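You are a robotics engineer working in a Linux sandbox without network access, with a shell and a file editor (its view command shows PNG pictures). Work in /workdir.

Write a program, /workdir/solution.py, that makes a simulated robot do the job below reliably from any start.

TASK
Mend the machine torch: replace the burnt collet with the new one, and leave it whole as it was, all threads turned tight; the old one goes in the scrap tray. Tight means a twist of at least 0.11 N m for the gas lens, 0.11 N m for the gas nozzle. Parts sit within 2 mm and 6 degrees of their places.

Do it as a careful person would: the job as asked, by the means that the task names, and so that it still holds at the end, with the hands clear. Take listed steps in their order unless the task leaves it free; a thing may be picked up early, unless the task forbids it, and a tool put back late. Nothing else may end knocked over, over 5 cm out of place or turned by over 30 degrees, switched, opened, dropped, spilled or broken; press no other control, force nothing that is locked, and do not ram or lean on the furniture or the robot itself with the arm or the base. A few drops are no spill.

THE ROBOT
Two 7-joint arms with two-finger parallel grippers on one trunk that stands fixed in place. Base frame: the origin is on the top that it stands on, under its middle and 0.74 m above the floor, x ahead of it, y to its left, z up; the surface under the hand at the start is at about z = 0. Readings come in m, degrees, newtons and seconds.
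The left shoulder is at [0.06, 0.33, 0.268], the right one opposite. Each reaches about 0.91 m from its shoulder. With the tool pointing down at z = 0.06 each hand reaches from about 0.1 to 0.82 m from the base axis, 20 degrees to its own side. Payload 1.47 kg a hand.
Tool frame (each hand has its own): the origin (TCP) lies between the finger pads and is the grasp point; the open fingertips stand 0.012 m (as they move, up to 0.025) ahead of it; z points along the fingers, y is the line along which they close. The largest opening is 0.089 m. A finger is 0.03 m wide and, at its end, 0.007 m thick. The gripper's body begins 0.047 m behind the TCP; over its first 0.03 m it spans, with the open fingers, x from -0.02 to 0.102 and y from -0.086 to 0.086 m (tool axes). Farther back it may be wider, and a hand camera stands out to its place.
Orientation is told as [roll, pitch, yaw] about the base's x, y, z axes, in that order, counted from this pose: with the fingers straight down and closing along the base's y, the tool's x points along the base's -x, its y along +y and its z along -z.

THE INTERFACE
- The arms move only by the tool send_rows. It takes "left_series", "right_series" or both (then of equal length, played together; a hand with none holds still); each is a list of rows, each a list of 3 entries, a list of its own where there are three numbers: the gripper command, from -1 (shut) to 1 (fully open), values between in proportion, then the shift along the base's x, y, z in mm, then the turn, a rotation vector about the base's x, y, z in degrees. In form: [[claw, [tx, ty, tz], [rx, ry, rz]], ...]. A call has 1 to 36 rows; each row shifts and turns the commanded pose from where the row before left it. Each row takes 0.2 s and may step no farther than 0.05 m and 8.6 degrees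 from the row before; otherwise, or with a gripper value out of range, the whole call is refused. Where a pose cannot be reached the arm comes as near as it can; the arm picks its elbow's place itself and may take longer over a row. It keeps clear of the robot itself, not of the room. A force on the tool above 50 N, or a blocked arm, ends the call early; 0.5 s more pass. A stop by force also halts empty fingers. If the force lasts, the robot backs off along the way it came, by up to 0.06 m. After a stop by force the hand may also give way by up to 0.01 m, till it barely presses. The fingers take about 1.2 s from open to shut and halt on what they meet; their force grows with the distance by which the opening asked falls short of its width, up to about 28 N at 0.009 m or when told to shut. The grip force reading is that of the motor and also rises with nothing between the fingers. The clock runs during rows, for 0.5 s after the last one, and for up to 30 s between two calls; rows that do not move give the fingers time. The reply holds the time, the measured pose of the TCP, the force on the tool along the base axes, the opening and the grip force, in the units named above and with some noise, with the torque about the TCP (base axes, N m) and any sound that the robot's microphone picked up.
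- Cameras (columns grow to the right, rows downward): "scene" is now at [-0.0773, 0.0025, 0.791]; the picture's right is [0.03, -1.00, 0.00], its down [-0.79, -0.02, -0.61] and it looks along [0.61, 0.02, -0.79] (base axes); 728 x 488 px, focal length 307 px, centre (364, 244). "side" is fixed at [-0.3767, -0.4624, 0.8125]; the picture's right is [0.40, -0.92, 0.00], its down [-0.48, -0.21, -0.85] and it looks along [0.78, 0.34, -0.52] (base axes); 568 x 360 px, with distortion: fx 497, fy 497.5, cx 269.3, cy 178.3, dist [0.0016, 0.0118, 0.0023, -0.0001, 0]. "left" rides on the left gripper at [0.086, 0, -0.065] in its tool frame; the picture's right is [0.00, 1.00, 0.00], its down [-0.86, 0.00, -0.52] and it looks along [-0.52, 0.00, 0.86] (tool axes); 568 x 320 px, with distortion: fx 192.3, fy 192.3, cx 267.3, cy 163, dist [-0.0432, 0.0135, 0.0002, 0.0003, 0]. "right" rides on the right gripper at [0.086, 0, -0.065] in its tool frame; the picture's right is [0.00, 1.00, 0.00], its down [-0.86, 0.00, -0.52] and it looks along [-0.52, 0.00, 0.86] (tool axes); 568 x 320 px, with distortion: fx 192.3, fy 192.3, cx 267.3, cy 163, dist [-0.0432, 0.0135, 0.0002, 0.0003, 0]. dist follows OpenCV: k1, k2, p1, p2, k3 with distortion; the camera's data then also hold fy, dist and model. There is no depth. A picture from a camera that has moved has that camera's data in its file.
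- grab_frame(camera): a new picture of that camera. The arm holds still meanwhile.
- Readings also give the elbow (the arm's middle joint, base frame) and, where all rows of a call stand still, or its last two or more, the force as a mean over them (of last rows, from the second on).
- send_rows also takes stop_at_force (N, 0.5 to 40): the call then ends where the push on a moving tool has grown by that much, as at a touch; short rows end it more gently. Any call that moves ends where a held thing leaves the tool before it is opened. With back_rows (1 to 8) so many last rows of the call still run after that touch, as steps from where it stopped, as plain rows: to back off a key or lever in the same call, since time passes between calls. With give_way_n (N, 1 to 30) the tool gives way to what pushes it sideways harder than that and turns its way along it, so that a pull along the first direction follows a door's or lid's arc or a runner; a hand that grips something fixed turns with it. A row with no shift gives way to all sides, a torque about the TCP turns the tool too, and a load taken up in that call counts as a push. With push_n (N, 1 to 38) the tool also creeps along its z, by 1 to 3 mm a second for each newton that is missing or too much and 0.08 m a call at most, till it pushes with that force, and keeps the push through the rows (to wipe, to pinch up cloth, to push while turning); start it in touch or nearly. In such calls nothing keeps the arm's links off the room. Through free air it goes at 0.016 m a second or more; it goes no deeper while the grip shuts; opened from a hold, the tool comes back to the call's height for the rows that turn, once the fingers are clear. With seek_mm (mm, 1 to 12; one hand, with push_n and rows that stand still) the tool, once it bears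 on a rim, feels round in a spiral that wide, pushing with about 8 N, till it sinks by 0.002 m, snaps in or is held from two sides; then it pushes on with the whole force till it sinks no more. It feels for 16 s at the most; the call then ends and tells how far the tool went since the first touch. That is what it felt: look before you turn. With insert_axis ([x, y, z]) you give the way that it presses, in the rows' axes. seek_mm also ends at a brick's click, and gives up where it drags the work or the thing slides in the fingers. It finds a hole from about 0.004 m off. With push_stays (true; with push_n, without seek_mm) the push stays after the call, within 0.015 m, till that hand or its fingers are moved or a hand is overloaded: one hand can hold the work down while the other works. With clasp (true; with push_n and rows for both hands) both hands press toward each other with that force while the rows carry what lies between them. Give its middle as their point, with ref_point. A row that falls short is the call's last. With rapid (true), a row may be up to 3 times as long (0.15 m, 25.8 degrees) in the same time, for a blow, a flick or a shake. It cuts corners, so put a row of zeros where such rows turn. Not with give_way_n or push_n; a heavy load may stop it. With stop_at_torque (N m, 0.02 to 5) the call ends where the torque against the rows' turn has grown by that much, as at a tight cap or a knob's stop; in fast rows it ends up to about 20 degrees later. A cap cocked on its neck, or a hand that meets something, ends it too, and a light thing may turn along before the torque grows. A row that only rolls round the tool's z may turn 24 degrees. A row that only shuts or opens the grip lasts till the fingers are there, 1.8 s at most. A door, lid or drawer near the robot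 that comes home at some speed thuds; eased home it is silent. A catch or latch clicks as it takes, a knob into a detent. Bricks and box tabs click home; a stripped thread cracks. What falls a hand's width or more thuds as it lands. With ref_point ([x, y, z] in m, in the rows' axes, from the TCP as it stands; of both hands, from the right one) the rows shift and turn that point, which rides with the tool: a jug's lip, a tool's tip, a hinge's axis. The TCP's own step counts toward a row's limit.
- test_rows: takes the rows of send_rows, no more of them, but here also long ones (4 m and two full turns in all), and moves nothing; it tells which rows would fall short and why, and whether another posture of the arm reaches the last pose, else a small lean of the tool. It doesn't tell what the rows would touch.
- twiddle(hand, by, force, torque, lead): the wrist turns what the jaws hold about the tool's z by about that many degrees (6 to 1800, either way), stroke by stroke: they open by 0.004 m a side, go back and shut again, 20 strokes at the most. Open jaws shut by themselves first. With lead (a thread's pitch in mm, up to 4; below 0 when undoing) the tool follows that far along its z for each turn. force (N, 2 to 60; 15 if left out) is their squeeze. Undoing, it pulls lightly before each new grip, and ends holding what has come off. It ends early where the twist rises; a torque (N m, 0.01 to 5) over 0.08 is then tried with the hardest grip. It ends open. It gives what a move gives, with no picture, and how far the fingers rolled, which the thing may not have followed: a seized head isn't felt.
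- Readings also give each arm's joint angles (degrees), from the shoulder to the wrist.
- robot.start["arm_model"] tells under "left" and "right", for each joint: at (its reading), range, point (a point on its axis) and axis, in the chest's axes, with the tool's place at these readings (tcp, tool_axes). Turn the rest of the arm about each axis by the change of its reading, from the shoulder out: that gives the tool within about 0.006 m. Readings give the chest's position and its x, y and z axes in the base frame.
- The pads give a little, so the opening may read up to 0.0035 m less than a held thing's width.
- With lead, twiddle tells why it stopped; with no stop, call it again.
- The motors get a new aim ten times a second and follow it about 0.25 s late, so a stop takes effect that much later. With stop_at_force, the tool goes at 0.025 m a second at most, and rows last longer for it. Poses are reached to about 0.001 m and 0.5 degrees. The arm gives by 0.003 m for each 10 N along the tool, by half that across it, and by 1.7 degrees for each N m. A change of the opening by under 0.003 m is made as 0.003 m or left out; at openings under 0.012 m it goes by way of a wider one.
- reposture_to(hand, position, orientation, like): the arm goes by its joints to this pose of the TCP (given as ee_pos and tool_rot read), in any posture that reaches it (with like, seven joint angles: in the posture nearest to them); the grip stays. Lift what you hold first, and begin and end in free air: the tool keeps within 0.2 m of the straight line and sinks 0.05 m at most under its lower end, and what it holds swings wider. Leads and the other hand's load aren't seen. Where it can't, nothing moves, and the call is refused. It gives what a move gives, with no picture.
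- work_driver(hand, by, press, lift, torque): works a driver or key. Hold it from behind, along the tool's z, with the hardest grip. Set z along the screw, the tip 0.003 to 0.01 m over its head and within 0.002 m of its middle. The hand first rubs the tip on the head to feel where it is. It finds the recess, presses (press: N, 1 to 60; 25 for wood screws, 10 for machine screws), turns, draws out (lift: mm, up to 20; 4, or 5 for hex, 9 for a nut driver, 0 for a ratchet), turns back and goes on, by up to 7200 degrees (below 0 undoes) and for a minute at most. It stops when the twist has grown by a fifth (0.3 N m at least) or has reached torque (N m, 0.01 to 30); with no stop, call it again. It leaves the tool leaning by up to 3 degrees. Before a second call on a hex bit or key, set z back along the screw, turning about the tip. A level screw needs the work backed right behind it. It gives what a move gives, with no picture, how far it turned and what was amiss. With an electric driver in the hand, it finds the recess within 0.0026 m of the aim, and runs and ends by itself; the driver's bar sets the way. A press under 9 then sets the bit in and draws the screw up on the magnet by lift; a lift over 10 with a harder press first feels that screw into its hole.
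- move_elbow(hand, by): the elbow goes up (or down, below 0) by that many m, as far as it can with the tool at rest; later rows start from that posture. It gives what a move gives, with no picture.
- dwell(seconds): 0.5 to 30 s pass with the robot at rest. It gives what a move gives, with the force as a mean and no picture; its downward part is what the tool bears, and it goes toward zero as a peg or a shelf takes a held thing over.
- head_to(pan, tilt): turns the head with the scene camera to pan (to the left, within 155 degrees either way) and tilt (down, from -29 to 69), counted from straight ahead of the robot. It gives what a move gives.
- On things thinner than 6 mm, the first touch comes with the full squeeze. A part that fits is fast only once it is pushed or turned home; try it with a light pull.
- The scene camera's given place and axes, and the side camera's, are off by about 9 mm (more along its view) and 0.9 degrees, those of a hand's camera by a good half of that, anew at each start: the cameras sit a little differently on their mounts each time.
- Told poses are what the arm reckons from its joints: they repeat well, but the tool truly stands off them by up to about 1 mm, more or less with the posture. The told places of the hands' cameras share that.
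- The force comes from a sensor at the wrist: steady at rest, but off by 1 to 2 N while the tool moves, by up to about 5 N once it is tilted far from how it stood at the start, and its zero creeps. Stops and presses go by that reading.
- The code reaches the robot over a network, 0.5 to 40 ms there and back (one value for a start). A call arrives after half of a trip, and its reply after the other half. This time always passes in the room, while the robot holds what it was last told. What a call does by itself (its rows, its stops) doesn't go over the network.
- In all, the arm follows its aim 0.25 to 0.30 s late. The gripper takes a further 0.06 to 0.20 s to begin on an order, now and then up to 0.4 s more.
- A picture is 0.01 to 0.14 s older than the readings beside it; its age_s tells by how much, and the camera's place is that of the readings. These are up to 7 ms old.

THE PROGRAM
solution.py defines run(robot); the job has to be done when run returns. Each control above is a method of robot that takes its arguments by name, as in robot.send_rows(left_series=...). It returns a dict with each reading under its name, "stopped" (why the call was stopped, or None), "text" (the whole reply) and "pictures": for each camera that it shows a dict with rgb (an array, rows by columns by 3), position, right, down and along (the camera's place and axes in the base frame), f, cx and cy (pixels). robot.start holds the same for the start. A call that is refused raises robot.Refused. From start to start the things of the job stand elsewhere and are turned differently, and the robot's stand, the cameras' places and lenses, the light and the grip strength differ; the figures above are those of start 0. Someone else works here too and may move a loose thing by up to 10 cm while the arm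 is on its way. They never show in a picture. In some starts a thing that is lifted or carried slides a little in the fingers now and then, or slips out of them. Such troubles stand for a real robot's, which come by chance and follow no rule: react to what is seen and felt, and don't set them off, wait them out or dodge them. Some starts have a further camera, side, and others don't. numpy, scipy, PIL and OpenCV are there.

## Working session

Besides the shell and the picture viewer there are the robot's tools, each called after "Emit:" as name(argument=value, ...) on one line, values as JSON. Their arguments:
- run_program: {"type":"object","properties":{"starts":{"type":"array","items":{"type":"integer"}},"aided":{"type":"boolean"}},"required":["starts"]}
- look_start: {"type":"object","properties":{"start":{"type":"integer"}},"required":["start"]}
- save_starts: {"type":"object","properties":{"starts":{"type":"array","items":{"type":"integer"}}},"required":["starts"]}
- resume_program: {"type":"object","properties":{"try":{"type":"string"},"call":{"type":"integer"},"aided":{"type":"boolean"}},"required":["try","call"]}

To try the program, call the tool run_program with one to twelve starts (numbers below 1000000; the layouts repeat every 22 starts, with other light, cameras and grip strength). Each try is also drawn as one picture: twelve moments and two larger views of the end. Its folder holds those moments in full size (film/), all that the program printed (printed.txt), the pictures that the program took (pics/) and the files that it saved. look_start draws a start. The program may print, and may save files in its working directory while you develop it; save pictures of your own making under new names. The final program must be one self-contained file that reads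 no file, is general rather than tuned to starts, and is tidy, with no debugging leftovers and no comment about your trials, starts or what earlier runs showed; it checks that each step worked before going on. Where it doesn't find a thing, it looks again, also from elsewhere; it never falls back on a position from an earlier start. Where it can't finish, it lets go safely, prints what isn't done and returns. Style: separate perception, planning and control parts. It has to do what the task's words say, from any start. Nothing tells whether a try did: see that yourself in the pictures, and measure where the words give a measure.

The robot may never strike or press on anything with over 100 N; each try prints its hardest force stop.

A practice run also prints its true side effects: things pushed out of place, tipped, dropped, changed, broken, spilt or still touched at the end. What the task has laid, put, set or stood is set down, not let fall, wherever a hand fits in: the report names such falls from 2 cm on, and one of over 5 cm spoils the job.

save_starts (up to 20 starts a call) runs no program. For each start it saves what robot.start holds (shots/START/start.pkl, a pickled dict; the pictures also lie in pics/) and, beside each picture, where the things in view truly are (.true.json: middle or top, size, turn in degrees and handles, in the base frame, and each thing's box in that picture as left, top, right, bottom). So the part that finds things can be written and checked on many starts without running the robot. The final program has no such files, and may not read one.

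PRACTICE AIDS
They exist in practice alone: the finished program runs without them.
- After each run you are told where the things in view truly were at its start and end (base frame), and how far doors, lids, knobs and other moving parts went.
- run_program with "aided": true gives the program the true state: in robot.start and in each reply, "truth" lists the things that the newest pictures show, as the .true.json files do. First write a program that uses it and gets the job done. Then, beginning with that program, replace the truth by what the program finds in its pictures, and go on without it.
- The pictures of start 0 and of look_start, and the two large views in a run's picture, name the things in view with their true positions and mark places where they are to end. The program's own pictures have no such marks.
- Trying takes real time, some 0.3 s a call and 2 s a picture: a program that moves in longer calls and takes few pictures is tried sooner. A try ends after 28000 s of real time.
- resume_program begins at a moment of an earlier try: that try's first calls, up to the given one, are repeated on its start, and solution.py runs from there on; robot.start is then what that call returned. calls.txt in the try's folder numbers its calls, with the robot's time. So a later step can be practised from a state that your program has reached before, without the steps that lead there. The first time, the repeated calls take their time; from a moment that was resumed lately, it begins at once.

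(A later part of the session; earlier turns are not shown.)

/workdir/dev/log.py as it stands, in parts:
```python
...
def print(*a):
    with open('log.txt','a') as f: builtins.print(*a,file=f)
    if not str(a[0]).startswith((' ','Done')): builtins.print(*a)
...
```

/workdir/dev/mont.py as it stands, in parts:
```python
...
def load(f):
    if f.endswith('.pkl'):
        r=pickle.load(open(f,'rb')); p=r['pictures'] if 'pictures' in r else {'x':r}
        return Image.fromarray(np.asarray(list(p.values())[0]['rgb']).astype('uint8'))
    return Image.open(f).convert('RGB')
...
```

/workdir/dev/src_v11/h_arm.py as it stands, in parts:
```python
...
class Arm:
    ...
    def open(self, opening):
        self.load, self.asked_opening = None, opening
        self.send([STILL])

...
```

View /workdir/dev/zoom_end.png

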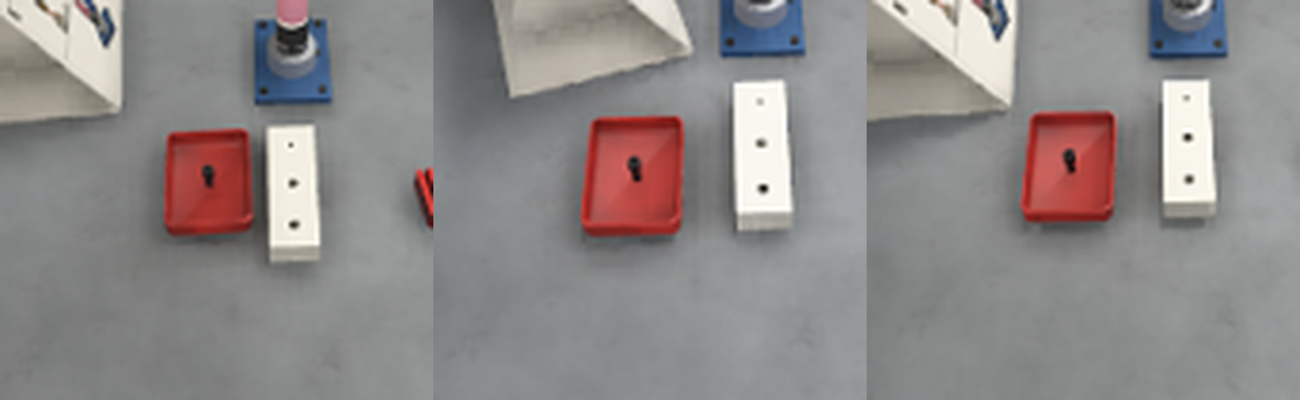

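View /workdir/runs/051_start289413/film.png

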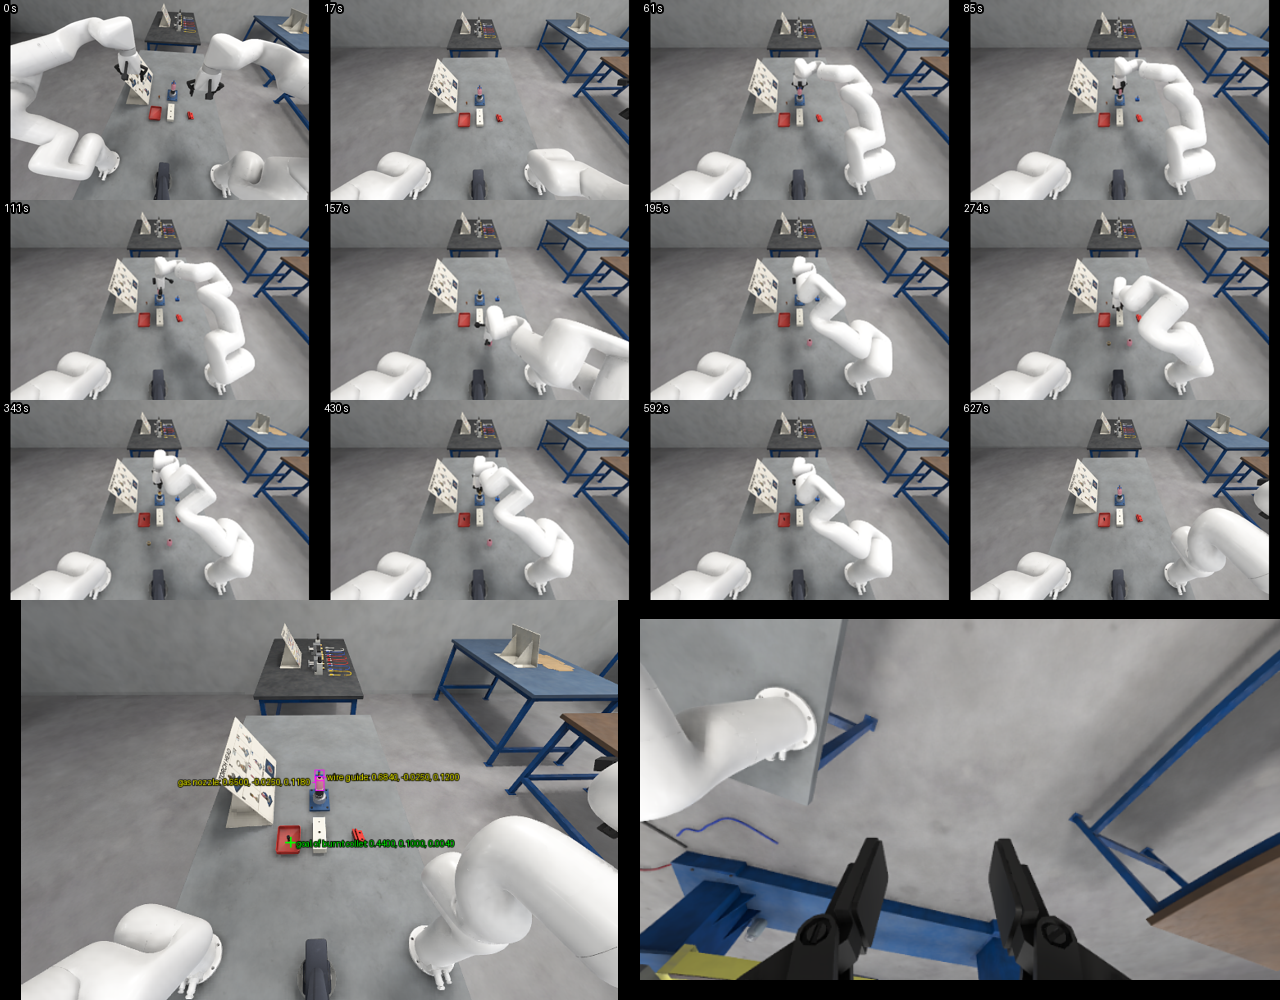

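```bash
cd /workdir && for r in 289413 458599; do echo == $r; grep -n "grab_frame" runs/051_start$r/calls.txt | awk -F: '{print $2}' | awk '{printf "%s@%s ", $1,$2}'; echo; python3 - <<E
import glob,json,numpy as np
for f in sorted(glob.glob("runs/051_start$r/pics/*.json"))[-22:]:
    c=json.load(open(f)); print(f.split('/')[-1], np.round(c["position"],3), np.round(c["along"],2))
E
done
```

```text
== 289413
8@14.4 10@16.7 13@23.8 16@26.8 19@29.8 22@32.8 25@35.8 29@54.6 37@66.8 42@75.2 46@79.3 82@149.0 87@157.2 91@162.7 127@231.9 132@240.3 136@245.9 144@256.8 146@258.3 151@265.1 157@275.4 161@279.2 169@289.7 174@297.8 178@301.9 186@311.7 191@317.7 195@321.6 198@323.9 201@326.1 209@337.6 215@348.3 219@353.8 228@367.4 231@371.4 234@376.9 238@385.7 241@389.7 244@395.4 248@412.1 256@424.8 300@503.8 304@510.6 312@523.5 347@594.8 351@600.1 359@612.0 364@618.2 
225_right.json [0.725 0.018 0.219] [-0.45 -0.26 -0.86]
229_right.json [0.585 0.022 0.174] [-0.45 -0.26 -0.86]
233_right.json [0.56  0.065 0.174] [-0.45 -0.26 -0.86]
236_right.json [ 0.61  -0.022  0.174] [-0.45 -0.26 -0.86]
244_right.json [0.726 0.017 0.271] [-0.45 -0.26 -0.86]
251_right.json [0.726 0.018 0.254] [-0.45 -0.26 -0.86]
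255_right.json [0.294 0.133 0.171] [-0.26 -0.45 -0.86]
265_right.json [ 0.403 -0.034  0.294] [-0.44  0.27 -0.86]
268_right.json [0.33  0.217 0.294] [-0.23 -0.47 -0.85]
271_right.json [0.086 0.122 0.295] [ 0.48 -0.19 -0.86]
276_right.json [0.296 0.067 0.178] [-0.48  0.2  -0.86]
279_right.json [0.231 0.207 0.179] [-0.16 -0.49 -0.86]
282_right.json [0.096 0.13  0.178] [ 0.51 -0.11 -0.86]
287_right.json [0.229 0.186 0.171] [-0.19 -0.48 -0.86]
295_right.json [0.726 0.017 0.273] [-0.45 -0.26 -0.86]
342_right.json [ 0.676 -0.108  0.227] [-0.15  0.49 -0.86]
347_right.json [ 0.292 -0.007  0.172] [-0.25 -0.45 -0.86]
355_right.json [0.725 0.018 0.278] [-0.45 -0.26 -0.86]
393_right.json [ 0.677 -0.108  0.247] [-0.16  0.48 -0.86]
397_right.json [ 0.719 -0.186  0.186] [-0.36  0.   -0.93]
405_right.json [ 0.767 -0.026  0.24 ] [-0.36 -0.   -0.93]
410_right.json [ 0.768 -0.025  0.272] [-0.36 -0.   -0.93]
== 458599
8@15.9 10@18.9 13@26.2 16@29.3 19@32.3 22@35.4 25@38.4 29@58.8 37@71.2 43@83.2 46@87.2 49@91.3 52@97.9 55@101.9 58@106.0 62@121.6 70@132.4 75@141.1 79@145.3 115@216.1 120@224.3 124@228.9 161@300.9 164@304.9 167@308.9 170@315.5 173@319.5 176@323.6 180@329.5 191@348.4 196@356.6 200@361.4 208@372.6 210@374.1 216@384.3 220@388.3 228@398.8 233@407.1 237@410.4 245@420.1 250@426.1 254@429.8 257@432.1 260@434.4 268@445.8 274@456.3 278@461.0 287@474.5 290@478.6 293@482.6 296@489.0 299@493.0 302@497.0 306@510.2 314@521.3 363@614.1 367@620.2 375@632.2 412@706.4 416@711.6 424@723.6 429@730.2 
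287_right.json [ 0.493 -0.371  0.218] [-0.51 -0.   -0.86]
291_right.json [ 0.394 -0.246  0.175] [-0.5  -0.13 -0.86]
294_right.json [ 0.381 -0.198  0.174] [-0.5  -0.13 -0.86]
297_right.json [ 0.407 -0.295  0.174] [-0.5  -0.13 -0.86]
305_right.json [ 0.493 -0.37   0.272] [-0.52 -0.   -0.86]
312_right.json [ 0.493 -0.371  0.254] [-0.52 -0.   -0.86]
316_right.json [ 0.482 -0.672  0.171] [-0.37  0.36 -0.86]
325_right.json [ 0.3   -0.741  0.294] [ 0.35  0.38 -0.86]
329_right.json [ 0.561 -0.72   0.294] [-0.41  0.31 -0.86]
332_right.json [ 0.517 -0.463  0.295] [-0.28 -0.44 -0.85]
335_right.json [ 0.399 -0.622  0.188] [ 0.27  0.44 -0.86]
338_right.json [ 0.548 -0.581  0.188] [-0.46  0.23 -0.86]
341_right.json [ 0.493 -0.435  0.188] [-0.19 -0.48 -0.85]
346_right.json [ 0.526 -0.569  0.172] [-0.45  0.25 -0.86]
354_right.json [ 0.492 -0.371  0.273] [-0.51 -0.   -0.86]
406_right.json [ 0.374 -0.451  0.226] [ 0.19  0.47 -0.86]
410_right.json [ 0.632 -0.534  0.171] [-0.5   0.13 -0.86]
419_right.json [ 0.492 -0.371  0.278] [-0.51 -0.   -0.86]
458_right.json [ 0.376 -0.452  0.246] [ 0.18  0.48 -0.86]
462_right.json [ 0.382 -0.54   0.172] [-0.45  0.25 -0.86]
470_right.json [ 0.501 -0.465  0.226] [-0.37  0.36 -0.86]
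475_right.json [ 0.501 -0.464  0.256] [-0.37  0.36 -0.86]
```

```bash
cd /workdir && python3 - <<'E'
from PIL import Image, ImageDraw
names=[("289413","255"),("289413","265"),("289413","287"),("458599","316"),("458599","325"),("458599","346")]
out=Image.new("RGB",(568*3,320*2))
for i,(r,n) in enumerate(names):
    im=Image.open(f"runs/051_start{r}/pics/{n}_right.png").convert("RGB")
    ImageDraw.Draw(im).text((5,5),f"{r} {n}",fill=(255,255,0))
    out.paste(im,(568*(i%3),320*(i//3)))
out.save("dev/miss.png")
E
```

```text
(no output)
```

View /workdir/dev/miss.png

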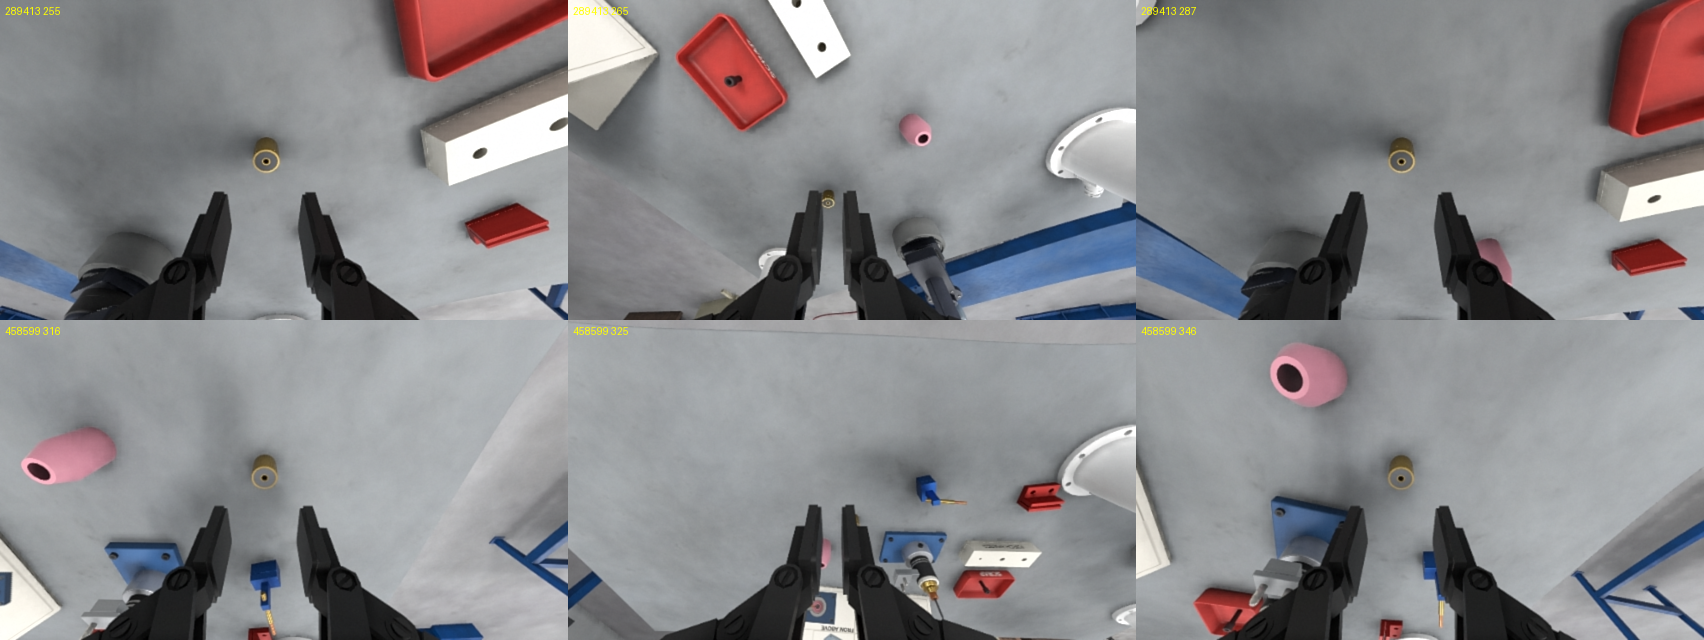

